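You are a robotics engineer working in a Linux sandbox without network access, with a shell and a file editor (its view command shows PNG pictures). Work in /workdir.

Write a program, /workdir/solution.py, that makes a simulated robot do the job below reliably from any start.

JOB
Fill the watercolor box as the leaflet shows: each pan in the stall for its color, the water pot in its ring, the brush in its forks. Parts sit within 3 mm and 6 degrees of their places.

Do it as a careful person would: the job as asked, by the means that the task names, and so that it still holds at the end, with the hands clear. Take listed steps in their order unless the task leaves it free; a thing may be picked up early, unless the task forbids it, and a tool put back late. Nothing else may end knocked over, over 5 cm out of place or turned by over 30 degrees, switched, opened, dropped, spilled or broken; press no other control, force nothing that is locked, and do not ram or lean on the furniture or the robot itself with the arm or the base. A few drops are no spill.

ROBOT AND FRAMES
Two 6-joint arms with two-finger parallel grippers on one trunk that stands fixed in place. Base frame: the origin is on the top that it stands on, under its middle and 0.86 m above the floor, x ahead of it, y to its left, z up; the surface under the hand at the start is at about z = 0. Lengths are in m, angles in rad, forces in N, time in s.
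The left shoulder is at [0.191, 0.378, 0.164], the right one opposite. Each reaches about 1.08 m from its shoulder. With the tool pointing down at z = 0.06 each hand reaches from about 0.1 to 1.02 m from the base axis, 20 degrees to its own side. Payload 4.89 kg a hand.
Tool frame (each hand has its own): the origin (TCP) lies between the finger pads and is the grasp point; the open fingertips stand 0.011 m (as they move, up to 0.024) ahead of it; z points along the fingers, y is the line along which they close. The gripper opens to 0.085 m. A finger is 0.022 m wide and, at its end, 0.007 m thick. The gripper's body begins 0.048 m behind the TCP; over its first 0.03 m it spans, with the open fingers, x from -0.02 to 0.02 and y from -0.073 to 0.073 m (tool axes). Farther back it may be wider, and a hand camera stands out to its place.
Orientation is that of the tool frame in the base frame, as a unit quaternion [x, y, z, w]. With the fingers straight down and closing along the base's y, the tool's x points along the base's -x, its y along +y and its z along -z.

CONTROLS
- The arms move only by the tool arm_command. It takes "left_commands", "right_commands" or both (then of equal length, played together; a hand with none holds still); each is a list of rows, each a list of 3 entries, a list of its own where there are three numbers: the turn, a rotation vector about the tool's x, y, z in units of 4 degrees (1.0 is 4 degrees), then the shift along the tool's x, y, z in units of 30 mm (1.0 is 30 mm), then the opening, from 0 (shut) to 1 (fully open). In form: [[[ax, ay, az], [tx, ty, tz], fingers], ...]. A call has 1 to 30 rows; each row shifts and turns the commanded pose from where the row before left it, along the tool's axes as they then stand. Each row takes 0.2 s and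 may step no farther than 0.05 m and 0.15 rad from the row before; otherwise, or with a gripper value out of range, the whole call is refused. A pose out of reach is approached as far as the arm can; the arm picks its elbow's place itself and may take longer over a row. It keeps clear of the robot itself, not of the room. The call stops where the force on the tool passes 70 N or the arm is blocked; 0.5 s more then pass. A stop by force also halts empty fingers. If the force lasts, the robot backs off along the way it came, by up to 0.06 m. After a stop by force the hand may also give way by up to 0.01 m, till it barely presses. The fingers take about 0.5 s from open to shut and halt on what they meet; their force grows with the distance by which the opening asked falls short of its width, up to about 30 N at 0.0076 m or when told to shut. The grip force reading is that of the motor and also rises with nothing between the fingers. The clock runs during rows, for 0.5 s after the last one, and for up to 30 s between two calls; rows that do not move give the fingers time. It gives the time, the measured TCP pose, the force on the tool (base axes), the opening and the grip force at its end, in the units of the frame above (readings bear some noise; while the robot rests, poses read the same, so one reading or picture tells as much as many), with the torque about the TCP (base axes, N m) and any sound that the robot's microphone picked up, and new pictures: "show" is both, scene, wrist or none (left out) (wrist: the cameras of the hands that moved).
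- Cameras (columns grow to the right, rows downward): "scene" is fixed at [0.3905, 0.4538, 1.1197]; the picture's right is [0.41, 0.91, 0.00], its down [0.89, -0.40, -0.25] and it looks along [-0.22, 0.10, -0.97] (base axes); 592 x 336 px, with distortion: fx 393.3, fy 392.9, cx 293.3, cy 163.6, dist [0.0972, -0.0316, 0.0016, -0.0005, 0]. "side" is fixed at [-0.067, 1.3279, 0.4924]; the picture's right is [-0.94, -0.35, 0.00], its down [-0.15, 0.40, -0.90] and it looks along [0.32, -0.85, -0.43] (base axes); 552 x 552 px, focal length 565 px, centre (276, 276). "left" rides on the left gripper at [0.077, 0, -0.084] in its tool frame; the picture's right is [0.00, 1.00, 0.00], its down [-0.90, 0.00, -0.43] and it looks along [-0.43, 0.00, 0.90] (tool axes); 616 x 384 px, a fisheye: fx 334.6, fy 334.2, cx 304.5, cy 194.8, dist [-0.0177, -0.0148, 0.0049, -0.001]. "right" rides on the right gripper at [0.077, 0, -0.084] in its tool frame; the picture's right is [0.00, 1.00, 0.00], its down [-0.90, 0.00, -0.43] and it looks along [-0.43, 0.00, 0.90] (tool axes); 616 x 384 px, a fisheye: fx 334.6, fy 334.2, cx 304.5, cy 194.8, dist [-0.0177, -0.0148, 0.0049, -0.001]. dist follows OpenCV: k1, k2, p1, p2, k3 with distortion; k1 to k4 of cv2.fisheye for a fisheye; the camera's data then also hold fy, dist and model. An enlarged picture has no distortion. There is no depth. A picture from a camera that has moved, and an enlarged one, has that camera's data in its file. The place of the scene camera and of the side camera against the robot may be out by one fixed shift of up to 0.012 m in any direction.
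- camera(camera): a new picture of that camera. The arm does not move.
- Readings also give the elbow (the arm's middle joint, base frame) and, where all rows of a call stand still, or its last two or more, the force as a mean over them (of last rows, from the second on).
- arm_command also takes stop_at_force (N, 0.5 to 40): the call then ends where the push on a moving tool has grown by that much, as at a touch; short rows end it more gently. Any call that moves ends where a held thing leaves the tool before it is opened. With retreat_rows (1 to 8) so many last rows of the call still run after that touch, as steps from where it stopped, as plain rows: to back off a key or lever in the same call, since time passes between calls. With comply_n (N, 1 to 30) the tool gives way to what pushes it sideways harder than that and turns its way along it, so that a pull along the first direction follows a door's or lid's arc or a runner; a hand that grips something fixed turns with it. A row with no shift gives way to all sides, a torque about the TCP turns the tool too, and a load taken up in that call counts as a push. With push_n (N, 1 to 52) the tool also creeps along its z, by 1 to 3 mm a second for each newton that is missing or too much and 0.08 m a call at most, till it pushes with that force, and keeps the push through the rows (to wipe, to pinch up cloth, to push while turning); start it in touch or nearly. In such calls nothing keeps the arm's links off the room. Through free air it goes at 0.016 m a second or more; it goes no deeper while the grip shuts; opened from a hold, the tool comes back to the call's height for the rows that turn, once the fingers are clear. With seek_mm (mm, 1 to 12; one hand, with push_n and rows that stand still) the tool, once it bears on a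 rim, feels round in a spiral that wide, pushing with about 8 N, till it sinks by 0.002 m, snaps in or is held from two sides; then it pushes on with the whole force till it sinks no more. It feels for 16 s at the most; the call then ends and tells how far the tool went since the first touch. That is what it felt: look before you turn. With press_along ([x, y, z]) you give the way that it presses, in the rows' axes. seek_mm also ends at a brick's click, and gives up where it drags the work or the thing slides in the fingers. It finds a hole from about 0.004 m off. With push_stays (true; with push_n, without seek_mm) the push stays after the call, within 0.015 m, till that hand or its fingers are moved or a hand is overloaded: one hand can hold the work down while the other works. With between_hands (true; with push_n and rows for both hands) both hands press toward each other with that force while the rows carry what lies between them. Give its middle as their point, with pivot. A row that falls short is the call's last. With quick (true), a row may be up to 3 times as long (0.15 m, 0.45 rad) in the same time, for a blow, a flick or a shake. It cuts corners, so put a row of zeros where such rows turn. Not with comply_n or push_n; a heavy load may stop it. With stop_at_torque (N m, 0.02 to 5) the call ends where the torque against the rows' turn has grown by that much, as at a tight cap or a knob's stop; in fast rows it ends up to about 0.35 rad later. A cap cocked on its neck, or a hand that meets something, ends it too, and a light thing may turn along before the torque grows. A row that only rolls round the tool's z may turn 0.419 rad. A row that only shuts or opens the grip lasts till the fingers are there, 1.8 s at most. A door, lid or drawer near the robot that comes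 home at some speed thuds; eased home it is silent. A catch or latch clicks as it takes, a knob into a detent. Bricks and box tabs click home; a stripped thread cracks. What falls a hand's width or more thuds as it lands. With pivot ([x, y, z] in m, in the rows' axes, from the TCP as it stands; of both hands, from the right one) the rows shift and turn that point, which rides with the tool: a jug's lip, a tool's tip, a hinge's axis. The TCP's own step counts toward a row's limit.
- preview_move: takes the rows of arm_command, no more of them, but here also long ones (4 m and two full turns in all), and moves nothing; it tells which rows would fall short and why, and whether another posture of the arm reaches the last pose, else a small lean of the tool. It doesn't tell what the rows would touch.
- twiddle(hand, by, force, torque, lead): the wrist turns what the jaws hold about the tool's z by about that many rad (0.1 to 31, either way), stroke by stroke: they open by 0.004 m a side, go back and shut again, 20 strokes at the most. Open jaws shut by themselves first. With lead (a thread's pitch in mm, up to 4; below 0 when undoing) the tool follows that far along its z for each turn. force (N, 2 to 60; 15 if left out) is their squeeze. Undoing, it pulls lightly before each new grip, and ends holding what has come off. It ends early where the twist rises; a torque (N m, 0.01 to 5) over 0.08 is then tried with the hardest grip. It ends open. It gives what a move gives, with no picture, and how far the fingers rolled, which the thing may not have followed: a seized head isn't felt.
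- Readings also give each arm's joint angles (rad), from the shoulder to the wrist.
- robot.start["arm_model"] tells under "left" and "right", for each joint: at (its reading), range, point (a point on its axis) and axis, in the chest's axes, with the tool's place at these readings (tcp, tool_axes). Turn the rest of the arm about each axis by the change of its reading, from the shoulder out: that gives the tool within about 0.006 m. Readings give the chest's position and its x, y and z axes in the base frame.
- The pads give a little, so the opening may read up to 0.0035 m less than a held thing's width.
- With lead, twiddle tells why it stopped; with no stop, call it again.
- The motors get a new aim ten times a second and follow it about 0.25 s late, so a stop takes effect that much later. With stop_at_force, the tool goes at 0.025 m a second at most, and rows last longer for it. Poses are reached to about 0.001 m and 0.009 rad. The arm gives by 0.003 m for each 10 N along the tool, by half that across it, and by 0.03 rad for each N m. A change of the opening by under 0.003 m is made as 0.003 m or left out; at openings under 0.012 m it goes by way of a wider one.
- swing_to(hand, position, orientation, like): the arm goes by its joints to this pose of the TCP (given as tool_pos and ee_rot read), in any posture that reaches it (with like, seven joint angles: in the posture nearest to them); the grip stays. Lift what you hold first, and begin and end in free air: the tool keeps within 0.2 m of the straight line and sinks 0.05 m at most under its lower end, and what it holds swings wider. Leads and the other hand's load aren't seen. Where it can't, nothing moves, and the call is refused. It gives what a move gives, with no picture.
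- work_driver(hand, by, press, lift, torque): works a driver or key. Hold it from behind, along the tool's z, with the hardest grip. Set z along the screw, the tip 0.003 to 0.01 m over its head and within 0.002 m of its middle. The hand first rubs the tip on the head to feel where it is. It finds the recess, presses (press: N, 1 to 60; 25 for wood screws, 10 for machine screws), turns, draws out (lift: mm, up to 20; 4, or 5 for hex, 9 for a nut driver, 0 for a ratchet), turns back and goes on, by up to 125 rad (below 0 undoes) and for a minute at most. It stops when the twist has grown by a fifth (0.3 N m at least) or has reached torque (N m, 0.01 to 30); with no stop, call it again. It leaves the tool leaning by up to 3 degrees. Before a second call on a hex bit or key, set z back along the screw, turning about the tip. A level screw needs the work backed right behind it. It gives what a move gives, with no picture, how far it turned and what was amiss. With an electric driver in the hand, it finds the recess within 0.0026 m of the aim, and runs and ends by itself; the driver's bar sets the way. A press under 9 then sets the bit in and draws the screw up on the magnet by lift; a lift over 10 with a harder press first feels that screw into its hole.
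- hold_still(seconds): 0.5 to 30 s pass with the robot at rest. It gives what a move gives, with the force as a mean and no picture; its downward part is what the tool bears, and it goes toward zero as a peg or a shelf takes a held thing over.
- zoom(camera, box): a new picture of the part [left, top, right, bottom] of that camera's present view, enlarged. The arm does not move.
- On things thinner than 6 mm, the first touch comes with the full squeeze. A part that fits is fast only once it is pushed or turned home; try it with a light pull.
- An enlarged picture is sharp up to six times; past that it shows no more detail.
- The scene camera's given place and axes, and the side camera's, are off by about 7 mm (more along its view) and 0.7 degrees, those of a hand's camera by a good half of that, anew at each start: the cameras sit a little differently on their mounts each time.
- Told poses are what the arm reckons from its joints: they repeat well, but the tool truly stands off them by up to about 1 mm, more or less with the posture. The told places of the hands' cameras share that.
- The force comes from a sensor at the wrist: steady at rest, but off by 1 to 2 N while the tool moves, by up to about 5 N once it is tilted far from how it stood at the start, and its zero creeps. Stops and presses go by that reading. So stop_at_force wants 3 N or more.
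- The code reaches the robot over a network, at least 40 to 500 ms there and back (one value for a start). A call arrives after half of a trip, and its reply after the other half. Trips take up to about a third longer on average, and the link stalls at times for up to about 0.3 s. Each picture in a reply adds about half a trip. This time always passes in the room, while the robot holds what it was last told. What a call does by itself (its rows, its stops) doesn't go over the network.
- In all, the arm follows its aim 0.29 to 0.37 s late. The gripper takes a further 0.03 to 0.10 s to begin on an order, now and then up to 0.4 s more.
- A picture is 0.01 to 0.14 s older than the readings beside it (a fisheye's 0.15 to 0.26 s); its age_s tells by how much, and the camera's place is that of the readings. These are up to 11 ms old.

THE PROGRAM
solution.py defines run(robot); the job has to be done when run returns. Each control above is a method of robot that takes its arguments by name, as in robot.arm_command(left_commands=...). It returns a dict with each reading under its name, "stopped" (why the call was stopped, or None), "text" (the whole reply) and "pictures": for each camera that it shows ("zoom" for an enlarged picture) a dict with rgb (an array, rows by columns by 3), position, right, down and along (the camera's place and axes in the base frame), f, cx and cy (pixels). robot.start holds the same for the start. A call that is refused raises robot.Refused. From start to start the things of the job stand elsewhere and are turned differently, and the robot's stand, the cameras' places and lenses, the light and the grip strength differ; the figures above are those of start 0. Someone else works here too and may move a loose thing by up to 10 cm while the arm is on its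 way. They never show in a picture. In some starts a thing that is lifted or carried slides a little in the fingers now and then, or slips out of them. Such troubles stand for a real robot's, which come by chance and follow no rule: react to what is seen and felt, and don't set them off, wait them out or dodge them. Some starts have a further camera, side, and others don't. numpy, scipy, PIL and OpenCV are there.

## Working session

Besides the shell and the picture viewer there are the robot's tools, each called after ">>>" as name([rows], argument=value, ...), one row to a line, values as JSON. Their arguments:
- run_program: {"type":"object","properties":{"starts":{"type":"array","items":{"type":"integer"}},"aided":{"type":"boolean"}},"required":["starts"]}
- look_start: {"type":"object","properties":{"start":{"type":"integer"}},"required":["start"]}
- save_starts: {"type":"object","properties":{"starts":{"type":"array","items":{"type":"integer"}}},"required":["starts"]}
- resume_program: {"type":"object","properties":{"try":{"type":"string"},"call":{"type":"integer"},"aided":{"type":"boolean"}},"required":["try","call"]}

Start 0 reads:
time_s: 0.0
left_tool_pos: [0.3506, 0.8881, 0.2999]
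left_ee_rot: [0.0, 1.0, 0.0, 0.0]
left_force: [0.0, 0.0, 0.0]
left_moment: [0.0, 0.0, 0.0]
left_opening: 0.0852
left_grasp_force: 0.0
left_joint angles: [-1.26, 0.106, 0.0, 1.578, 1.684, 1.571, -1.26]
left_elbow: [0.0801, 0.4609, 0.5869]
right_tool_pos: [0.4742, 0.0274, 0.2833]
right_ee_rot: [-0.001, 1.0, 0.0, 0.0]
right_force: [0.0, 0.0, 0.0]
right_moment: [0.0, 0.0, 0.0]
right_opening: 0.0852
right_grasp_force: 0.0
right_joint angles: [0.602, 0.251, 0.0, 1.449, 1.7, 1.571, 0.602]
right_elbow: [0.143, -0.354, 0.5762]
chest position: [-0.0001, 0.0001, 0.1641]
chest axes: [[1.0, 0.0, 0.0], [0.0, 1.0, 0.0], [0.0, 0.0, 1.0]]
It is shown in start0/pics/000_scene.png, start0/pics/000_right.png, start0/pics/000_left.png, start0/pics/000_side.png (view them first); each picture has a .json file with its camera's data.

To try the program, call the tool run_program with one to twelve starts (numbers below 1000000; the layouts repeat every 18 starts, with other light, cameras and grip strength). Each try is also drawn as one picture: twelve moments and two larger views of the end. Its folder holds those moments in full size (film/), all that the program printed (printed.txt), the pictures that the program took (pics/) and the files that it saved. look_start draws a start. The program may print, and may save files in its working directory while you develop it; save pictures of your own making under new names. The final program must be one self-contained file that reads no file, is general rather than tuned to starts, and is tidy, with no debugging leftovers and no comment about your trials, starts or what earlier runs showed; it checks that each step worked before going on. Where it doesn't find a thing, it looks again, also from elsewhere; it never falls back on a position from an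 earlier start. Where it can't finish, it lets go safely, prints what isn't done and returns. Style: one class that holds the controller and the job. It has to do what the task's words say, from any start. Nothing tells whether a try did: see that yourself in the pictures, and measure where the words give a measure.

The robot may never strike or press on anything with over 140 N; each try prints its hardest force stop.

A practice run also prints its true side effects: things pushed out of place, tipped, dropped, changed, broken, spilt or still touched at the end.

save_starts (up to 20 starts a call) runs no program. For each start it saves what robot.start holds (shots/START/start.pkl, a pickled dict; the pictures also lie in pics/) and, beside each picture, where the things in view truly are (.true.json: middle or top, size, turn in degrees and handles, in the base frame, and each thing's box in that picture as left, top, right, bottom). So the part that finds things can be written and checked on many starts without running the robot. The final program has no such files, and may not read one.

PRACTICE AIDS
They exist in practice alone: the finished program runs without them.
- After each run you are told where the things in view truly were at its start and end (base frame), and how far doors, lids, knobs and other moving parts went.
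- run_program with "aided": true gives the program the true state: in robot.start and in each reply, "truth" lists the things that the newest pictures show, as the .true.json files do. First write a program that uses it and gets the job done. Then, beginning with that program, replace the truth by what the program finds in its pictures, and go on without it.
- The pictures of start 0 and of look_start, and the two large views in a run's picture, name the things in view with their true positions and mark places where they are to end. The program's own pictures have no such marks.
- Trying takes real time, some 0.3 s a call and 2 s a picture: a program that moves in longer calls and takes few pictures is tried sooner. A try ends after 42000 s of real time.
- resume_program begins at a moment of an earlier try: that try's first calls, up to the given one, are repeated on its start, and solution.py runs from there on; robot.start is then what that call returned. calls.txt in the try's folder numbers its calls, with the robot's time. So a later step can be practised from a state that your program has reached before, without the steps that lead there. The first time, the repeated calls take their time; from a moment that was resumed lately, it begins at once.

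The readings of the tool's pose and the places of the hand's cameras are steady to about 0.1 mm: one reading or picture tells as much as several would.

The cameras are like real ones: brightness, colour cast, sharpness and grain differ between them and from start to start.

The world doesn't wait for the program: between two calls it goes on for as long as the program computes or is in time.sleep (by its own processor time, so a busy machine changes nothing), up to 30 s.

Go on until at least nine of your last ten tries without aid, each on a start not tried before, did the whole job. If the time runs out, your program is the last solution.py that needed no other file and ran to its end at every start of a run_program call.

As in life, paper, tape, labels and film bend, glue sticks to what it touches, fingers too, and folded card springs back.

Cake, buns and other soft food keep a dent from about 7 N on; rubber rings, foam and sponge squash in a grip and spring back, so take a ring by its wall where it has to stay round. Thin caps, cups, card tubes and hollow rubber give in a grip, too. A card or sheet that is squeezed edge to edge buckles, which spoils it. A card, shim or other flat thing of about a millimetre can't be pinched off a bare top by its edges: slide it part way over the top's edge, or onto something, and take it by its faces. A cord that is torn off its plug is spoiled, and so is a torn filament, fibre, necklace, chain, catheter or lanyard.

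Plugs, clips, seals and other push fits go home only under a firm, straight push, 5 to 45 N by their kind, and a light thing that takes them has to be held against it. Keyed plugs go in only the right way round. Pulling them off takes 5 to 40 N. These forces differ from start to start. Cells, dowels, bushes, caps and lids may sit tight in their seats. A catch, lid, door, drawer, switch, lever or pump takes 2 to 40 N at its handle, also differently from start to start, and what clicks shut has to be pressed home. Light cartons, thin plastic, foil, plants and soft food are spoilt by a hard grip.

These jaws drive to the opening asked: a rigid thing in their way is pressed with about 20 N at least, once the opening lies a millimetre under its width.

```bash
cd /workdir; ls -laR . | head -50; nproc; free -g; python3 -c "import cv2, scipy, numpy; print(cv2.__version__, scipy.__version__, numpy.__version__)"; for f in start0/pics/*.json; do echo $f; cat $f; echo; done
```

```text
.:
total 16
drwxr-xr-x  4 agent agent 4096 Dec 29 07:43 .
drwxr-xr-x 22 root  root  4096 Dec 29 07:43 ..
drwxr-xr-x  2 agent agent 4096 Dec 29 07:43 pics
drwxr-xr-x  3 agent agent 4096 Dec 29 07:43 start0

./pics:
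total 8
drwxr-xr-x 2 agent agent 4096 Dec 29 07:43 .
drwxr-xr-x 4 agent agent 4096 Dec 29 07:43 ..

./start0:
total 12
drwxr-xr-x 3 agent agent 4096 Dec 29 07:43 .
drwxr-xr-x 4 agent agent 4096 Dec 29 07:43 ..
drwxr-xr-x 2 agent agent 4096 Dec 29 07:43 pics

./start0/pics:
total 1400
drwxr-xr-x 2 agent agent   4096 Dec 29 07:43 .
drwxr-xr-x 3 agent agent   4096 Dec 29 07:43 ..
-rw-r--r-- 1 agent agent    272 Jan  1  1970 000_left.json
-rw-r--r-- 1 agent agent 342329 Jan  1  1970 000_left.png
-rw-r--r-- 1 agent agent    268 Jan  1  1970 000_right.json
-rw-r--r-- 1 agent agent 293788 Jan  1  1970 000_right.png
-rw-r--r-- 1 agent agent    275 Jan  1  1970 000_scene.json
-rw-r--r-- 1 agent agent 310025 Jan  1  1970 000_scene.png
-rw-r--r-- 1 agent agent    199 Jan  1  1970 000_side.json
-rw-r--r-- 1 agent agent 458093 Jan  1  1970 000_side.png
2
               total        used        free      shared  buff/cache   available
Mem:               3           0           3           0           0           3
Swap:              0           0           0
4.12.0 1.16.1 2.3.5
start0/pics/000_left.json
{"position": [0.2744, 0.8879, 0.3843], "right": [-0.0008, 1.0, -0.0006], "down": [0.9023, 0.0009, 0.431], "along": [0.431, -0.0001, -0.9023], "f": 334.6, "cx": 304.5, "cy": 194.8, "fy": 334.2, "dist": [-0.0177, -0.0148, 0.0049, -0.001], "model": "fisheye", "age_s": 0.178}
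start0/pics/000_right.json
{"position": [0.3976, 0.0279, 0.367], "right": [-0.0021, 1.0, 0.0], "down": [0.9023, 0.0019, 0.4312], "along": [0.4312, 0.0009, -0.9023], "f": 334.6, "cx": 304.5, "cy": 194.8, "fy": 334.2, "dist": [-0.0177, -0.0148, 0.0049, -0.001], "model": "fisheye", "age_s": 0.224}
start0/pics/000_scene.json
{"position": [0.3905, 0.4538, 1.1197], "right": [0.4079, 0.913, 0.0], "down": [0.8851, -0.3955, -0.2454], "along": [-0.2241, 0.1001, -0.9694], "f": 393.3, "cx": 293.3, "cy": 163.6, "fy": 392.9, "dist": [0.0972, -0.0316, 0.0016, -0.0005, 0], "model": "radial", "age_s": 0.064}
start0/pics/000_side.json
{"position": [-0.067, 1.3279, 0.4924], "right": [-0.9363, -0.3512, 0.0], "down": [-0.1495, 0.3986, -0.9048], "along": [0.3178, -0.8472, -0.4258], "f": 565.2, "cx": 276.0, "cy": 276.0, "age_s": 0.071}
```

View /workdir/start0/pics/000_scene.png

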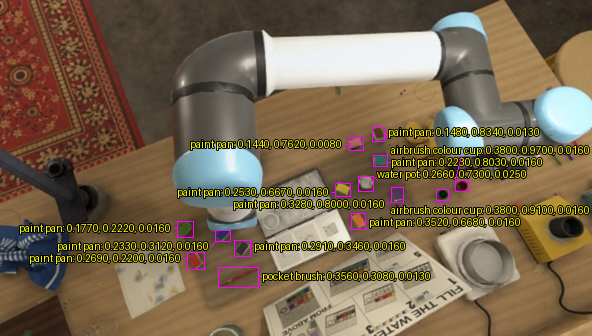

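View /workdir/start0/pics/000_right.png

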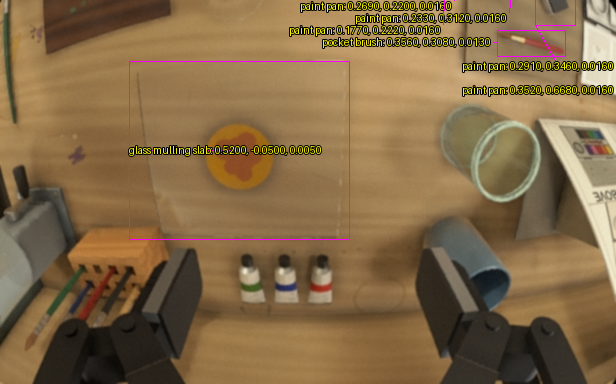

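View /workdir/start0/pics/000_left.png

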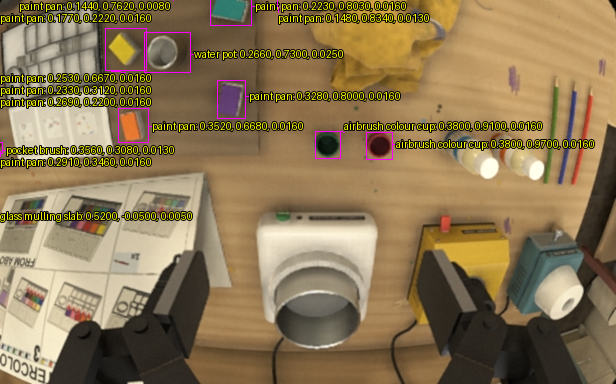

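View /workdir/start0/pics/000_side.png

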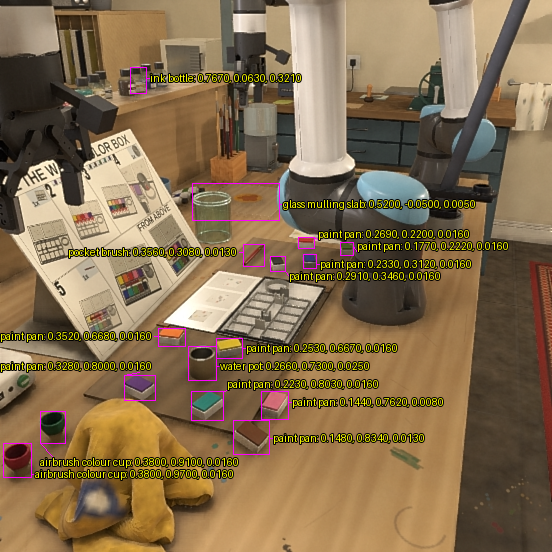

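>>> save_starts(starts=[0,1,2,3,4,5,6,7,8,9,10,11,12,13,14,15,16,17])

```text
shots/0: start.pkl, pics/000_scene.true.json, pics/000_right.true.json, pics/000_left.true.json, pics/000_side.true.json
shots/1: start.pkl, pics/000_scene.true.json, pics/000_right.true.json, pics/000_left.true.json, pics/000_side.true.json
shots/2: start.pkl, pics/000_scene.true.json, pics/000_right.true.json, pics/000_left.true.json, pics/000_side.true.json
shots/3: start.pkl, pics/000_scene.true.json, pics/000_right.true.json, pics/000_left.true.json, pics/000_side.true.json
shots/4: start.pkl, pics/000_scene.true.json, pics/000_right.true.json, pics/000_left.true.json, pics/000_side.true.json
shots/5: start.pkl, pics/000_scene.true.json, pics/000_right.true.json, pics/000_left.true.json, pics/000_side.true.json
shots/6: start.pkl, pics/000_scene.true.json, pics/000_right.true.json, pics/000_left.true.json, pics/000_side.true.json
shots/7: start.pkl, pics/000_scene.true.json, pics/000_right.true.json, pics/000_left.true.json, pics/000_side.true.json
shots/8: start.pkl, pics/000_scene.true.json, pics/000_right.true.json, pics/000_left.true.json, pics/000_side.true.json
shots/9: start.pkl, pics/000_scene.true.json, pics/000_right.true.json, pics/000_left.true.json, pics/000_side.true.json
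shots/10: start.pkl, pics/000_scene.true.json, pics/000_right.true.json, pics/000_left.true.json, pics/000_side.true.json
shots/11: start.pkl, pics/000_scene.true.json, pics/000_right.true.json, pics/000_left.true.json, pics/000_side.true.json
shots/12: start.pkl, pics/000_scene.true.json, pics/000_right.true.json, pics/000_left.true.json, pics/000_side.true.json
shots/13: start.pkl, pics/000_scene.true.json, pics/000_right.true.json, pics/000_left.true.json, pics/000_side.true.json
shots/14: start.pkl, pics/000_scene.true.json, pics/000_right.true.json, pics/000_left.true.json, pics/000_side.true.json
shots/15: start.pkl, pics/000_scene.true.json, pics/000_right.true.json, pics/000_left.true.json, pics/000_side.true.json
shots/16: start.pkl, pics/000_scene.true.json, pics/000_right.true.json, pics/000_left.true.json, pics/000_side.true.json
shots/17: start.pkl, pics/000_scene.true.json, pics/000_right.true.json, pics/000_left.true.json, pics/000_side.true.json
```

>>> look_start(start=1)

```text
time_s: 0.0
left_tool_pos: [0.2078, 0.9217, 0.3329]
left_ee_rot: [0.0, 1.0, 0.0, 0.0]
left_force: [0.0, 0.0, 0.0]
left_moment: [0.0, 0.0, 0.0]
left_opening: 0.0851
left_grasp_force: 0.0
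left_joint angles: [-1.545, 0.033, 0.0, 1.573, 1.606, 1.571, -1.545]
left_elbow: [0.0671, 0.4341, 0.589]
right_tool_pos: [0.4677, 0.0816, 0.3359]
right_ee_rot: [0.0, 1.0, 0.0, 0.0]
right_force: [0.0, 0.0, 0.0]
right_moment: [0.0, 0.0, 0.0]
right_opening: 0.0851
right_grasp_force: 0.0
right_joint angles: [0.679, 0.337, 0.0, 1.201, 1.539, 1.571, 0.679]
right_elbow: [0.1651, -0.326, 0.5649]
chest position: [-0.0002, 0.0001, 0.164]
chest axes: [[1.0, 0.0, 0.0], [0.0, 1.0, 0.0], [0.0, 0.0, 1.0]]
head pan, tilt: [1.047, 1.052]
pictures: runs/002_start1/pics/000_scene.png, runs/002_start1/pics/000_right.png, runs/002_start1/pics/000_left.png, runs/002_start1/pics/000_side.png
```

```bash
cd /workdir; ls -R shots/0 runs; python3 -c "
import pickle
d=pickle.load(open('shots/0/start.pkl','rb'))
for k,v in d.items():
    if k=='pictures':
        for c,p in v.items():
            print(c,{a:(b.shape if a=='rgb' else b) for a,b in p.items()})
    else: print(k,repr(v))
"; for f in shots/0/pics/*.true.json; do echo $f; cat $f; echo; done
```

```text
runs:
002_start1

runs/002_start1:
pics

runs/002_start1/pics:
000_left.json
000_left.png
000_right.json
000_right.png
000_scene.json
000_scene.png
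000_side.json
000_side.png

shots/0:
pics
start.pkl

shots/0/pics:
000_left.json
000_left.png
000_left.true.json
000_right.json
000_right.png
000_right.true.json
000_scene.json
000_scene.png
000_scene.true.json
000_side.json
000_side.png
000_side.true.json
stopped None
text 'time_s: 0.0\nleft_tool_pos: [0.3506, 0.8881, 0.2999]\nleft_ee_rot: [0.0, 1.0, 0.0, 0.0]\nleft_force: [0.0, 0.0, 0.0]\nleft_moment: [0.0, 0.0, 0.0]\nleft_opening: 0.0852\nleft_grasp_force: 0.0\nleft_joint angles: [-1.26, 0.106, 0.0, 1.578, 1.684, 1.571, -1.26]\nleft_elbow: [0.0801, 0.4609, 0.5869]\nright_tool_pos: [0.4742, 0.0274, 0.2833]\nright_ee_rot: [-0.001, 1.0, 0.0, 0.0]\nright_force: [0.0, 0.0, 0.0]\nright_moment: [0.0, 0.0, 0.0]\nright_opening: 0.0852\nright_grasp_force: 0.0\nright_joint angles: [0.602, 0.251, 0.0, 1.449, 1.7, 1.571, 0.602]\nright_elbow: [0.143, -0.354, 0.5762]\nchest position: [-0.0001, 0.0001, 0.1641]\nchest axes: [[1.0, 0.0, 0.0], [0.0, 1.0, 0.0], [0.0, 0.0, 1.0]]'
time_s 0.0
left_tool_pos [0.3506, 0.8881, 0.2999]
left_ee_rot [0.0, 1.0, 0.0, 0.0]
left_force [0.0, 0.0, 0.0]
left_moment [0.0, 0.0, 0.0]
left_opening 0.0852
left_grasp_force 0.0
left_joint angles [-1.26, 0.106, 0.0, 1.578, 1.684, 1.571, -1.26]
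left_elbow [0.0801, 0.4609, 0.5869]
right_tool_pos [0.4742, 0.0274, 0.2833]
right_ee_rot [-0.001, 1.0, 0.0, 0.0]
right_force [0.0, 0.0, 0.0]
right_moment [0.0, 0.0, 0.0]
right_opening 0.0852
right_grasp_force 0.0
right_joint angles [0.602, 0.251, 0.0, 1.449, 1.7, 1.571, 0.602]
right_elbow [0.143, -0.354, 0.5762]
chest position [-0.0001, 0.0001, 0.1641]
chest axes [[1.0, 0.0, 0.0], [0.0, 1.0, 0.0], [0.0, 0.0, 1.0]]
scene {'position': array([0.3905, 0.4538, 1.1197]), 'right': array([0.4079, 0.913 , 0.    ]), 'down': array([ 0.8851, -0.3955, -0.2454]), 'along': array([-0.2241,  0.1001, -0.9694]), 'f': 393.3, 'cx': 293.3, 'cy': 163.6, 'fy': 392.9, 'dist': array([ 0.0972, -0.0316,  0.0016, -0.0005,  0.    ]), 'model': 'radial', 'age_s': 0.064, 'rgb': (336, 592, 3)}
right {'position': array([0.3976, 0.0279, 0.367 ]), 'right': array([-0.0021,  1.    ,  0.    ]), 'down': array([0.9023, 0.0019, 0.4312]), 'along': array([ 4.312e-01,  9.000e-04, -9.023e-01]), 'f': 334.6, 'cx': 304.5, 'cy': 194.8, 'fy': 334.2, 'dist': array([-0.0177, -0.0148,  0.0049, -0.001 ]), 'model': 'fisheye', 'age_s': 0.224, 'rgb': (384, 616, 3)}
left {'position': array([0.2744, 0.8879, 0.3843]), 'right': array([-8.e-04,  1.e+00, -6.e-04]), 'down': array([9.023e-01, 9.000e-04, 4.310e-01]), 'along': array([ 4.310e-01, -1.000e-04, -9.023e-01]), 'f': 334.6, 'cx': 304.5, 'cy': 194.8, 'fy': 334.2, 'dist': array([-0.0177, -0.0148,  0.0049, -0.001 ]), 'model': 'fisheye', 'age_s': 0.178, 'rgb': (384, 616, 3)}
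side {'position': array([-0.067 ,  1.3279,  0.4924]), 'right': array([-0.9363, -0.3512,  0.    ]), 'down': array([-0.1495,  0.3986, -0.9048]), 'along': array([ 0.3178, -0.8472, -0.4258]), 'f': 565.2, 'cx': 276.0, 'cy': 276.0, 'age_s': 0.071, 'rgb': (552, 552, 3)}
arm_model {'left': {'at': [-1.26083, 0.10664, 0.0, 1.5783, 1.68477, 1.57045, -1.26048], 'range': [[-2.96706, 2.96706], [-1.65806, 1.95477], [0.0, 0.0], [0.03491, 2.86234], [-1.15192, 4.76475], [-2.96706, 2.96706], [-3.05433, 3.05433]], 'point': [[0.06, 0.42, 0.0], [0.1914, 0.3779, 0.0], [0.1914, 0.3779, 0.0], [0.0805, 0.461, 0.4226], [0.1993, 0.8319, 0.378], [0.3202, 0.7931, 0.378], [0.3508, 0.8883, 0.2779]], 'axis': [[0.0, 0.0, -1.0], [-0.9523, 0.3051, 0.0], [0.0, 0.0, 0.0], [-0.9523, 0.3051, 0.0], [0.9523, -0.3051, 0.0], [0.3051, 0.9523, -0.0002], [-0.0003, 0.0004, 1.0]], 'slides': [False, False, False, False, False, False, False], 'tcp': [0.3508, 0.8882, 0.1359], 'tool_axes': [[-1.0, -0.0003, -0.0003], [-0.0003, 1.0, -0.0004], [0.0003, -0.0004, -1.0]]}, 'right': {'at': [0.60266, 0.25133, 0.0, 1.4481, 1.70013, 1.57132, 0.60127], 'range': [[-2.96706, 2.96706], [-1.65806, 1.95477], [0.0, 0.0], [0.03491, 2.86234], [-1.15192, 4.76475], [-2.96706, 2.96706], [-3.05433, 3.05433]], 'point': [[0.06, -0.42, 0.0], [-0.0182, -0.3063, 0.0], [-0.0182, -0.3063, 0.0], [0.1431, -0.3543, 0.4117], [0.4634, -0.134, 0.3614], [0.3914, -0.0294, 0.3614], [0.4739, 0.0273, 0.2615]], 'axis': [[0.0, 0.0, 1.0], [-0.5668, 0.8239, 0.0], [0.0, 0.0, 0.0], [-0.5668, 0.8239, 0.0], [0.5668, -0.8239, 0.0], [-0.8239, -0.5668, -0.0006], [0.0008, 0.0, -1.0]], 'slides': [False, False, False, False, False, False, False], 'tcp': [0.474, 0.0273, 0.1194], 'tool_axes': [[-1.0, -0.0013, -0.0008], [-0.0013, 1.0, 0.0], [0.0008, 0.0, -1.0]]}}
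shots/0/pics/000_left.true.json
{"time_s": 0.0, "things": [{"name": "paint pan", "centre": [0.253, 0.667, 0.016], "size": [0.024, 0.036, 0.016], "yaw": 130.0, "tilt": 0, "foot_top_z": [0.008, 0.024], "box": [105, 28, 146, 70]}, {"name": "paint pan", "centre": [0.352, 0.668, 0.016], "size": [0.024, 0.036, 0.016], "yaw": 97.0, "tilt": 0, "foot_top_z": [0.008, 0.024], "box": [118, 108, 148, 142]}, {"name": "paint pan", "centre": [0.269, 0.22, 0.016], "size": [0.024, 0.036, 0.016], "yaw": -75.0, "tilt": 0, "foot_top_z": [0.008, 0.024], "box": [-52, 95, -33, 124]}, {"name": "paint pan", "centre": [0.144, 0.762, 0.008], "size": [0.024, 0.036, 0.016], "yaw": -3.0, "tilt": 0, "foot_top_z": [0.0, 0.016], "box": [177, -61, 217, -33]}, {"name": "paint pan", "centre": [0.328, 0.8, 0.016], "size": [0.024, 0.036, 0.016], "yaw": 77.0, "tilt": 0, "foot_top_z": [0.008, 0.024], "box": [217, 80, 245, 118]}, {"name": "paint pan", "centre": [0.233, 0.312, 0.016], "size": [0.024, 0.036, 0.016], "yaw": 23.0, "tilt": 0, "foot_top_z": [0.008, 0.024], "box": [-36, 67, -14, 98]}, {"name": "paint pan", "centre": [0.223, 0.803, 0.016], "size": [0.024, 0.036, 0.016], "yaw": 164.0, "tilt": 0, "foot_top_z": [0.008, 0.024], "box": [210, -7, 251, 25]}, {"name": "paint pan", "centre": [0.177, 0.222, 0.016], "size": [0.024, 0.036, 0.016], "yaw": -161.0, "tilt": 0, "foot_top_z": [0.008, 0.024], "box": [-45, 55, -38, 70]}, {"name": "paint pan", "centre": [0.148, 0.834, 0.013], "size": [0.024, 0.036, 0.016], "yaw": -101.0, "tilt": 16, "foot_top_z": [0.0, 0.025], "box": [243, -69, 274, -36]}, {"name": "paint pan", "centre": [0.291, 0.346, 0.016], "size": [0.024, 0.036, 0.016], "yaw": -149.0, "tilt": 0, "foot_top_z": [0.008, 0.024], "box": [-23, 96, -3, 125]}, {"name": "water pot", "centre": [0.266, 0.73, 0.025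], "size": [0.038, 0.038, 0.034], "yaw": 52.0, "tilt": 0, "foot_top_z": [0.008, 0.042], "box": [144, 32, 190, 72]}, {"name": "pocket brush", "centre": [0.356, 0.308, 0.013], "size": [0.115, 0.009, 0.009], "yaw": -90.0, "tilt": 11, "foot_top_z": [0.007, 0.018], "box": [-28, 142, 2, 153]}, {"name": "airbrush colour cup", "centre": [0.38, 0.91, 0.016], "size": [0.028, 0.028, 0.032], "yaw": 90.0, "tilt": 0, "foot_top_z": [0.0, 0.032], "box": [315, 131, 340, 158]}, {"name": "glass mulling slab", "centre": [0.52, -0.05, 0.005], "size": [0.24, 0.22, 0.01], "yaw": -90.0, "tilt": 0, "foot_top_z": [0.0, 0.01], "box": [-60, 175, -21, 260]}, {"name": "airbrush colour cup", "centre": [0.38, 0.97, 0.016], "size": [0.028, 0.028, 0.032], "yaw": 90.0, "tilt": 0, "foot_top_z": [0.0, 0.032], "box": [366, 132, 392, 159]}, {"name": "ink bottle", "centre": [0.767, 0.063, 0.321], "size": [0.042, 0.042, 0.062], "yaw": -89.0, "tilt": 0, "foot_top_z": [0.29, 0.352]}]}
shots/0/pics/000_right.true.json
{"time_s": 0.0, "things": [{"name": "paint pan", "centre": [0.253, 0.667, 0.016], "size": [0.024, 0.036, 0.016], "yaw": 130.0, "tilt": 0, "foot_top_z": [0.008, 0.024]}, {"name": "paint pan", "centre": [0.352, 0.668, 0.016], "size": [0.024, 0.036, 0.016], "yaw": 97.0, "tilt": 0, "foot_top_z": [0.008, 0.024], "box": [647, 76, 661, 104]}, {"name": "paint pan", "centre": [0.269, 0.22, 0.016], "size": [0.024, 0.036, 0.016], "yaw": -75.0, "tilt": 0, "foot_top_z": [0.008, 0.024], "box": [458, -61, 496, -18]}, {"name": "paint pan", "centre": [0.144, 0.762, 0.008], "size": [0.024, 0.036, 0.016], "yaw": -3.0, "tilt": 0, "foot_top_z": [0.0, 0.016]}, {"name": "paint pan", "centre": [0.328, 0.8, 0.016], "size": [0.024, 0.036, 0.016], "yaw": 77.0, "tilt": 0, "foot_top_z": [0.008, 0.024]}, {"name": "paint pan", "centre":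 [0.233, 0.312, 0.016], "size": [0.024, 0.036, 0.016], "yaw": 23.0, "tilt": 0, "foot_top_z": [0.008, 0.024], "box": [513, -66, 558, -21]}, {"name": "paint pan", "centre": [0.223, 0.803, 0.016], "size": [0.024, 0.036, 0.016], "yaw": 164.0, "tilt": 0, "foot_top_z": [0.008, 0.024]}, {"name": "paint pan", "centre": [0.177, 0.222, 0.016], "size": [0.024, 0.036, 0.016], "yaw": -161.0, "tilt": 0, "foot_top_z": [0.008, 0.024], "box": [447, -121, 498, -81]}, {"name": "paint pan", "centre": [0.148, 0.834, 0.013], "size": [0.024, 0.036, 0.016], "yaw": -101.0, "tilt": 16, "foot_top_z": [0.0, 0.025]}, {"name": "paint pan", "centre": [0.291, 0.346, 0.016], "size": [0.024, 0.036, 0.016], "yaw": -149.0, "tilt": 0, "foot_top_z": [0.008, 0.024], "box": [535, -20, 575, 25]}, {"name": "water pot", "centre": [0.266, 0.73, 0.025], "size": [0.038, 0.038, 0.034], "yaw": 52.0, "tilt": 0, "foot_top_z": [0.008, 0.042]}, {"name": "pocket brush", "centre": [0.356, 0.308, 0.013], "size": [0.115, 0.009, 0.009], "yaw": -90.0, "tilt": 11, "foot_top_z": [0.007, 0.018], "box": [497, 30, 565, 56]}, {"name": "airbrush colour cup", "centre": [0.38, 0.91, 0.016], "size": [0.028, 0.028, 0.032], "yaw": 90.0, "tilt": 0, "foot_top_z": [0.0, 0.032]}, {"name": "glass mulling slab", "centre": [0.52, -0.05, 0.005], "size": [0.24, 0.22, 0.01], "yaw": -90.0, "tilt": 0, "foot_top_z": [0.0, 0.01], "box": [129, 61, 349, 239]}, {"name": "airbrush colour cup", "centre": [0.38, 0.97, 0.016], "size": [0.028, 0.028, 0.032], "yaw": 90.0, "tilt": 0, "foot_top_z": [0.0, 0.032]}, {"name": "ink bottle", "centre": [0.767, 0.063, 0.321], "size": [0.042, 0.042, 0.062], "yaw": -89.0, "tilt": 0, "foot_top_z": [0.29, 0.352]}]}
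shots/0/pics/000_scene.true.json
{"time_s": 0.0, "things": [{"name": "paint pan", "centre": [0.253, 0.667, 0.016], "size": [0.024, 0.036, 0.016], "yaw": 130.0, "tilt": 0, "foot_top_z": [0.008, 0.024], "box": [335, 183, 350, 196]}, {"name": "paint pan", "centre": [0.352, 0.668, 0.016], "size": [0.024, 0.036, 0.016], "yaw": 97.0, "tilt": 0, "foot_top_z": [0.008, 0.024], "box": [351, 213, 365, 229]}, {"name": "paint pan", "centre": [0.269, 0.22, 0.016], "size": [0.024, 0.036, 0.016], "yaw": -75.0, "tilt": 0, "foot_top_z": [0.008, 0.024], "box": [187, 252, 204, 269]}, {"name": "paint pan", "centre": [0.144, 0.762, 0.008], "size": [0.024, 0.036, 0.016], "yaw": -3.0, "tilt": 0, "foot_top_z": [0.0, 0.016], "box": [348, 137, 363, 150]}, {"name": "paint pan", "centre": [0.328, 0.8, 0.016], "size": [0.024, 0.036, 0.016], "yaw": 77.0, "tilt": 0, "foot_top_z": [0.008, 0.024], "box": [391, 187, 403, 202]}, {"name": "paint pan", "centre": [0.233, 0.312, 0.016], "size": [0.024, 0.036, 0.016], "yaw": 23.0, "tilt": 0, "foot_top_z": [0.008, 0.024], "box": [215, 230, 230, 241]}, {"name": "paint pan", "centre": [0.223, 0.803, 0.016], "size": [0.024, 0.036, 0.016], "yaw": 164.0, "tilt": 0, "foot_top_z": [0.008, 0.024], "box": [373, 155, 387, 166]}, {"name": "paint pan", "centre": [0.177, 0.222, 0.016], "size": [0.024, 0.036, 0.016], "yaw": -161.0, "tilt": 0, "foot_top_z": [0.008, 0.024], "box": [177, 221, 193, 237]}, {"name": "paint pan", "centre": [0.148, 0.834, 0.013], "size": [0.024, 0.036, 0.016], "yaw": -101.0, "tilt": 16, "foot_top_z": [0.0, 0.025], "box": [372, 127, 384, 141]}, {"name": "paint pan", "centre": [0.291, 0.346, 0.016], "size": [0.024, 0.036, 0.016], "yaw": -149.0, "tilt": 0, "foot_top_z": [0.008, 0.024], "box": [234, 240, 250, 256]}, {"name": "water pot", "centre": [0.266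, 0.73, 0.025], "size": [0.038, 0.038, 0.034], "yaw": 52.0, "tilt": 0, "foot_top_z": [0.008, 0.042], "box": [358, 176, 373, 191]}, {"name": "pocket brush", "centre": [0.356, 0.308, 0.013], "size": [0.115, 0.009, 0.009], "yaw": -90.0, "tilt": 11, "foot_top_z": [0.007, 0.018], "box": [218, 267, 258, 287]}, {"name": "airbrush colour cup", "centre": [0.38, 0.91, 0.016], "size": [0.028, 0.028, 0.032], "yaw": 90.0, "tilt": 0, "foot_top_z": [0.0, 0.032], "box": [436, 189, 448, 200]}, {"name": "glass mulling slab", "centre": [0.52, -0.05, 0.005], "size": [0.24, 0.22, 0.01], "yaw": -90.0, "tilt": 0, "foot_top_z": [0.0, 0.01]}, {"name": "airbrush colour cup", "centre": [0.38, 0.97, 0.016], "size": [0.028, 0.028, 0.032], "yaw": 90.0, "tilt": 0, "foot_top_z": [0.0, 0.032], "box": [455, 180, 468, 191]}, {"name": "ink bottle", "centre": [0.767, 0.063, 0.321], "size": [0.042, 0.042, 0.062], "yaw": -89.0, "tilt": 0, "foot_top_z": [0.29, 0.352]}]}
shots/0/pics/000_side.true.json
{"time_s": 0.0, "things": [{"name": "paint pan", "centre": [0.253, 0.667, 0.016], "size": [0.024, 0.036, 0.016], "yaw": 130.0, "tilt": 0, "foot_top_z": [0.008, 0.024], "box": [216, 338, 242, 358]}, {"name": "paint pan", "centre": [0.352, 0.668, 0.016], "size": [0.024, 0.036, 0.016], "yaw": 97.0, "tilt": 0, "foot_top_z": [0.008, 0.024], "box": [158, 328, 185, 346]}, {"name": "paint pan", "centre": [0.269, 0.22, 0.016], "size": [0.024, 0.036, 0.016], "yaw": -75.0, "tilt": 0, "foot_top_z": [0.008, 0.024], "box": [298, 237, 314, 248]}, {"name": "paint pan", "centre": [0.144, 0.762, 0.008], "size": [0.024, 0.036, 0.016], "yaw": -3.0, "tilt": 0, "foot_top_z": [0.0, 0.016], "box": [261, 391, 288, 419]}, {"name": "paint pan", "centre": [0.328, 0.8, 0.016], "size": [0.024, 0.036, 0.016], "yaw": 77.0, "tilt": 0, "foot_top_z":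 [0.008, 0.024], "box": [124, 375, 155, 400]}, {"name": "paint pan", "centre": [0.233, 0.312, 0.016], "size": [0.024, 0.036, 0.016], "yaw": 23.0, "tilt": 0, "foot_top_z": [0.008, 0.024], "box": [303, 254, 316, 268]}, {"name": "paint pan", "centre": [0.223, 0.803, 0.016], "size": [0.024, 0.036, 0.016], "yaw": 164.0, "tilt": 0, "foot_top_z": [0.008, 0.024], "box": [191, 391, 223, 420]}, {"name": "paint pan", "centre": [0.177, 0.222, 0.016], "size": [0.024, 0.036, 0.016], "yaw": -161.0, "tilt": 0, "foot_top_z": [0.008, 0.024], "box": [340, 242, 353, 255]}, {"name": "paint pan", "centre": [0.148, 0.834, 0.013], "size": [0.024, 0.036, 0.016], "yaw": -101.0, "tilt": 16, "foot_top_z": [0.0, 0.025], "box": [233, 420, 269, 454]}, {"name": "paint pan", "centre": [0.291, 0.346, 0.016], "size": [0.024, 0.036, 0.016], "yaw": -149.0, "tilt": 0, "foot_top_z": [0.008, 0.024], "box": [270, 256, 285, 271]}, {"name": "water pot", "centre": [0.266, 0.73, 0.025], "size": [0.038, 0.038, 0.034], "yaw": 52.0, "tilt": 0, "foot_top_z": [0.008, 0.042], "box": [188, 346, 216, 380]}, {"name": "pocket brush", "centre": [0.356, 0.308, 0.013], "size": [0.115, 0.009, 0.009], "yaw": -90.0, "tilt": 11, "foot_top_z": [0.007, 0.018], "box": [243, 244, 264, 266]}, {"name": "airbrush colour cup", "centre": [0.38, 0.91, 0.016], "size": [0.028, 0.028, 0.032], "yaw": 90.0, "tilt": 0, "foot_top_z": [0.0, 0.032], "box": [40, 411, 65, 443]}, {"name": "glass mulling slab", "centre": [0.52, -0.05, 0.005], "size": [0.24, 0.22, 0.01], "yaw": -90.0, "tilt": 0, "foot_top_z": [0.0, 0.01], "box": [192, 183, 279, 220]}, {"name": "airbrush colour cup", "centre": [0.38, 0.97, 0.016], "size": [0.028, 0.028, 0.032], "yaw": 90.0, "tilt": 0, "foot_top_z": [0.0, 0.032], "box": [3, 443, 31, 477]}, {"name": "ink bottle", "centre": [0.767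, 0.063, 0.321], "size": [0.042, 0.042, 0.062], "yaw": -89.0, "tilt": 0, "foot_top_z": [0.29, 0.352], "box": [130, 67, 146, 93]}]}
```

```bash
cd /workdir; mkdir -p viz; cat > mont.py <<'E'
import pickle, numpy as np, cv2, sys
def load(s): return pickle.load(open(f'shots/{s}/start.pkl','rb'))
for name,rng in (('a',range(0,6)),('b',range(6,12)),('c',range(12,18))):
    ims=[]
    for s in rng:
        im=load(s)['pictures']['scene']['rgb'].copy()
        im=cv2.resize(im,None,fx=1.5,fy=1.5,interpolation=cv2.INTER_CUBIC)
        cv2.putText(im,str(s),(5,25),0,1,(255,255,0),2)
        ims.append(cv2.resize(im,(888,504)))
    m=np.vstack([np.hstack(ims[i:i+2]) for i in range(0,6,2)])
    cv2.imwrite(f'viz/scene_{name}.png',m[...,::-1])
for s in range(18):
    d=load(s)
    print(s,d['left_tool_pos'],d['right_tool_pos'],d['chest position'],{c:(p['rgb'].shape[:2],p['f']) for c,p in d['pictures'].items()},d['pictures']['scene']['position'], d['arm_model']['left']['point'][0], d['arm_model']['right']['point'][0])
E
python3 mont.py
```

```text
0 [0.3506, 0.8881, 0.2999] [0.4742, 0.0274, 0.2833] [-0.0001, 0.0001, 0.1641] {'scene': ((336, 592), 393.3), 'right': ((384, 616), 334.6), 'left': ((384, 616), 334.6), 'side': ((552, 552), 565.2)} [0.3905 0.4538 1.1197] [0.06, 0.42, 0.0] [0.06, -0.42, 0.0]
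1 [0.2078, 0.9217, 0.3329] [0.4677, 0.0816, 0.3359] [-0.0002, 0.0001, 0.164] {'scene': ((336, 592), 260.1), 'right': ((384, 616), 334.6), 'left': ((384, 616), 334.6), 'side': ((552, 552), 613.1)} [-0.1219  0.0661  0.8297] [0.06, 0.42, 0.0] [0.06, -0.42, 0.0]
2 [0.206, 0.9287, 0.3284] [0.4748, 0.015, 0.2554] [0.0, 0.0001, 0.1641] {'scene': ((336, 592), 210.6), 'right': ((384, 616), 334.6), 'left': ((384, 616), 334.6), 'side': ((552, 552), 573.9)} [-0.1304  0.0806  0.8396] [0.06, 0.42, 0.0] [0.06, -0.42, 0.0]
3 [0.2067, 0.9241, 0.2979] [0.4669, 0.0898, 0.3007] [0.0001, 0.0, 0.164] {'scene': ((336, 592), 451.6), 'right': ((384, 616), 334.6), 'left': ((384, 616), 334.6), 'side': ((552, 552), 627.8)} [0.5203 0.4344 1.0598] [0.06, 0.42, 0.0] [0.06, -0.42, 0.0]
4 [0.3504, 0.8917, 0.2763] [0.3848, 0.0553, 0.3175] [-0.0001, -0.0001, 0.1638] {'scene': ((336, 592), 422.2), 'right': ((384, 616), 334.6), 'left': ((384, 616), 334.6), 'side': ((552, 552), 606.1)} [0.4011 0.3456 1.0522] [0.06, 0.42, 0.0] [0.06, -0.42, 0.0]
5 [0.3494, 0.9009, 0.3484] [0.474, 0.0036, 0.2665] [-0.0001, -0.0, 0.1639] {'scene': ((336, 592), 451.6), 'right': ((384, 616), 334.6), 'left': ((384, 616), 334.6), 'side': ((552, 552), 663.8)} [0.5891 0.5956 1.0513] [0.06, 0.42, 0.0] [0.06, -0.42, 0.0]
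6 [0.3503, 0.8966, 0.2769] [0.3872, 0.0279, 0.334] [-0.0001, -0.0001, 0.1641] {'scene': ((336, 592), 451.1), 'right': ((384, 616), 334.6), 'left': ((384, 616), 334.6), 'side': ((552, 552), 511.6)} [0.362  0.3066 1.0848] [0.06, 0.42, 0.0] [0.06, -0.42, 0.0]
7 [0.2071, 0.9223, 0.291] [0.4746, 0.011, 0.3321] [0.0001, -0.0, 0.1641] {'scene': ((336, 592), 385.4), 'right': ((384, 616), 334.6), 'left': ((384, 616), 334.6), 'side': ((552, 552), 758.3)} [0.477  0.2599 1.0993] [0.06, 0.42, 0.0] [0.06, -0.42, 0.0]
8 [0.2066, 0.9248, 0.2493] [0.4744, 0.0064, 0.2494] [0.0002, 0.0, 0.164] {'scene': ((336, 592), 419.4), 'right': ((384, 616), 334.6), 'left': ((384, 616), 334.6), 'side': ((552, 552), 703.3)} [0.4033 0.2232 1.0821] [0.06, 0.42, 0.0] [0.06, -0.42, 0.0]
9 [0.3496, 0.9013, 0.2912] [0.4746, 0.0124, 0.2631] [0.0, 0.0001, 0.1641] {'scene': ((336, 592), 411.1), 'right': ((384, 616), 334.6), 'left': ((384, 616), 334.6), 'side': ((552, 552), 530.6)} [0.4396 0.324  1.1061] [0.06, 0.42, 0.0] [0.06, -0.42, 0.0]
10 [0.2062, 0.9286, 0.2502] [0.388, 0.0317, 0.3171] [-0.0001, -0.0002, 0.1638] {'scene': ((336, 592), 451.6), 'right': ((384, 616), 334.6), 'left': ((384, 616), 334.6), 'side': ((552, 552), 693.6)} [0.4124 0.5409 1.0929] [0.06, 0.42, 0.0] [0.06, -0.42, 0.0]
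11 [0.3503, 0.8893, 0.3277] [0.3857, 0.0436, 0.346] [0.0002, 0.0001, 0.164] {'scene': ((336, 592), 405.1), 'right': ((384, 616), 334.6), 'left': ((384, 616), 334.6), 'side': ((552, 552), 648.1)} [0.521  0.3992 1.0444] [0.06, 0.42, 0.0] [0.06, -0.42, 0.0]
12 [0.3502, 0.8929, 0.2825] [0.3871, 0.0376, 0.3172] [-0.0, -0.0001, 0.164] {'scene': ((336, 592), 444.9), 'right': ((384, 616), 334.6), 'left': ((384, 616), 334.6), 'side': ((552, 552), 666.5)} [0.4374 0.3588 1.0587] [0.06, 0.42, 0.0] [0.06, -0.42, 0.0]
13 [0.3504, 0.8963, 0.2446] [0.4714, 0.0539, 0.249] [0.0001, -0.0, 0.1639] {'scene': ((336, 592), 411.7), 'right': ((384, 616), 334.6), 'left': ((384, 616), 334.6), 'side': ((552, 552), 537.1)} [0.3973 0.3531 1.0816] [0.06, 0.42, 0.0] [0.06, -0.42, 0.0]
14 [0.3507, 0.8904, 0.3402] [0.4723, 0.0487, 0.2476] [-0.0001, -0.0002, 0.1639] {'scene': ((336, 592), 451.6), 'right': ((384, 616), 334.6), 'left': ((384, 616), 334.6), 'side': ((552, 552), 609.5)} [0.4451 0.4472 1.0912] [0.06, 0.42, 0.0] [0.06, -0.42, 0.0]
15 [0.433, 0.449, 0.2789] [0.3823, 0.0673, 0.2829] [-0.0001, -0.0, 0.1641] {'scene': ((336, 592), 340.3), 'right': ((384, 616), 334.6), 'left': ((384, 616), 334.6), 'side': ((552, 552), 685.8)} [0.3087 0.4281 1.0467] [0.06, 0.42, 0.0] [0.06, -0.42, 0.0]
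16 [0.3796, 0.4672, 0.3435] [0.465, 0.0922, 0.2606] [-0.0001, -0.0001, 0.164] {'scene': ((336, 592), 357.6), 'right': ((384, 616), 334.6), 'left': ((384, 616), 334.6), 'side': ((552, 552), 652.8)} [0.4832 0.4069 1.0414] [0.06, 0.42, 0.0] [0.06, -0.42, 0.0]
17 [0.3509, 0.8873, 0.3015] [0.4746, 0.0126, 0.2737] [-0.0001, -0.0002, 0.1639] {'scene': ((336, 592), 418.8), 'right': ((384, 616), 334.6), 'left': ((384, 616), 334.6), 'side': ((552, 552), 569.2)} [0.5047 0.2342 1.0652] [0.06, 0.42, 0.0] [0.06, -0.42, 0.0]
```

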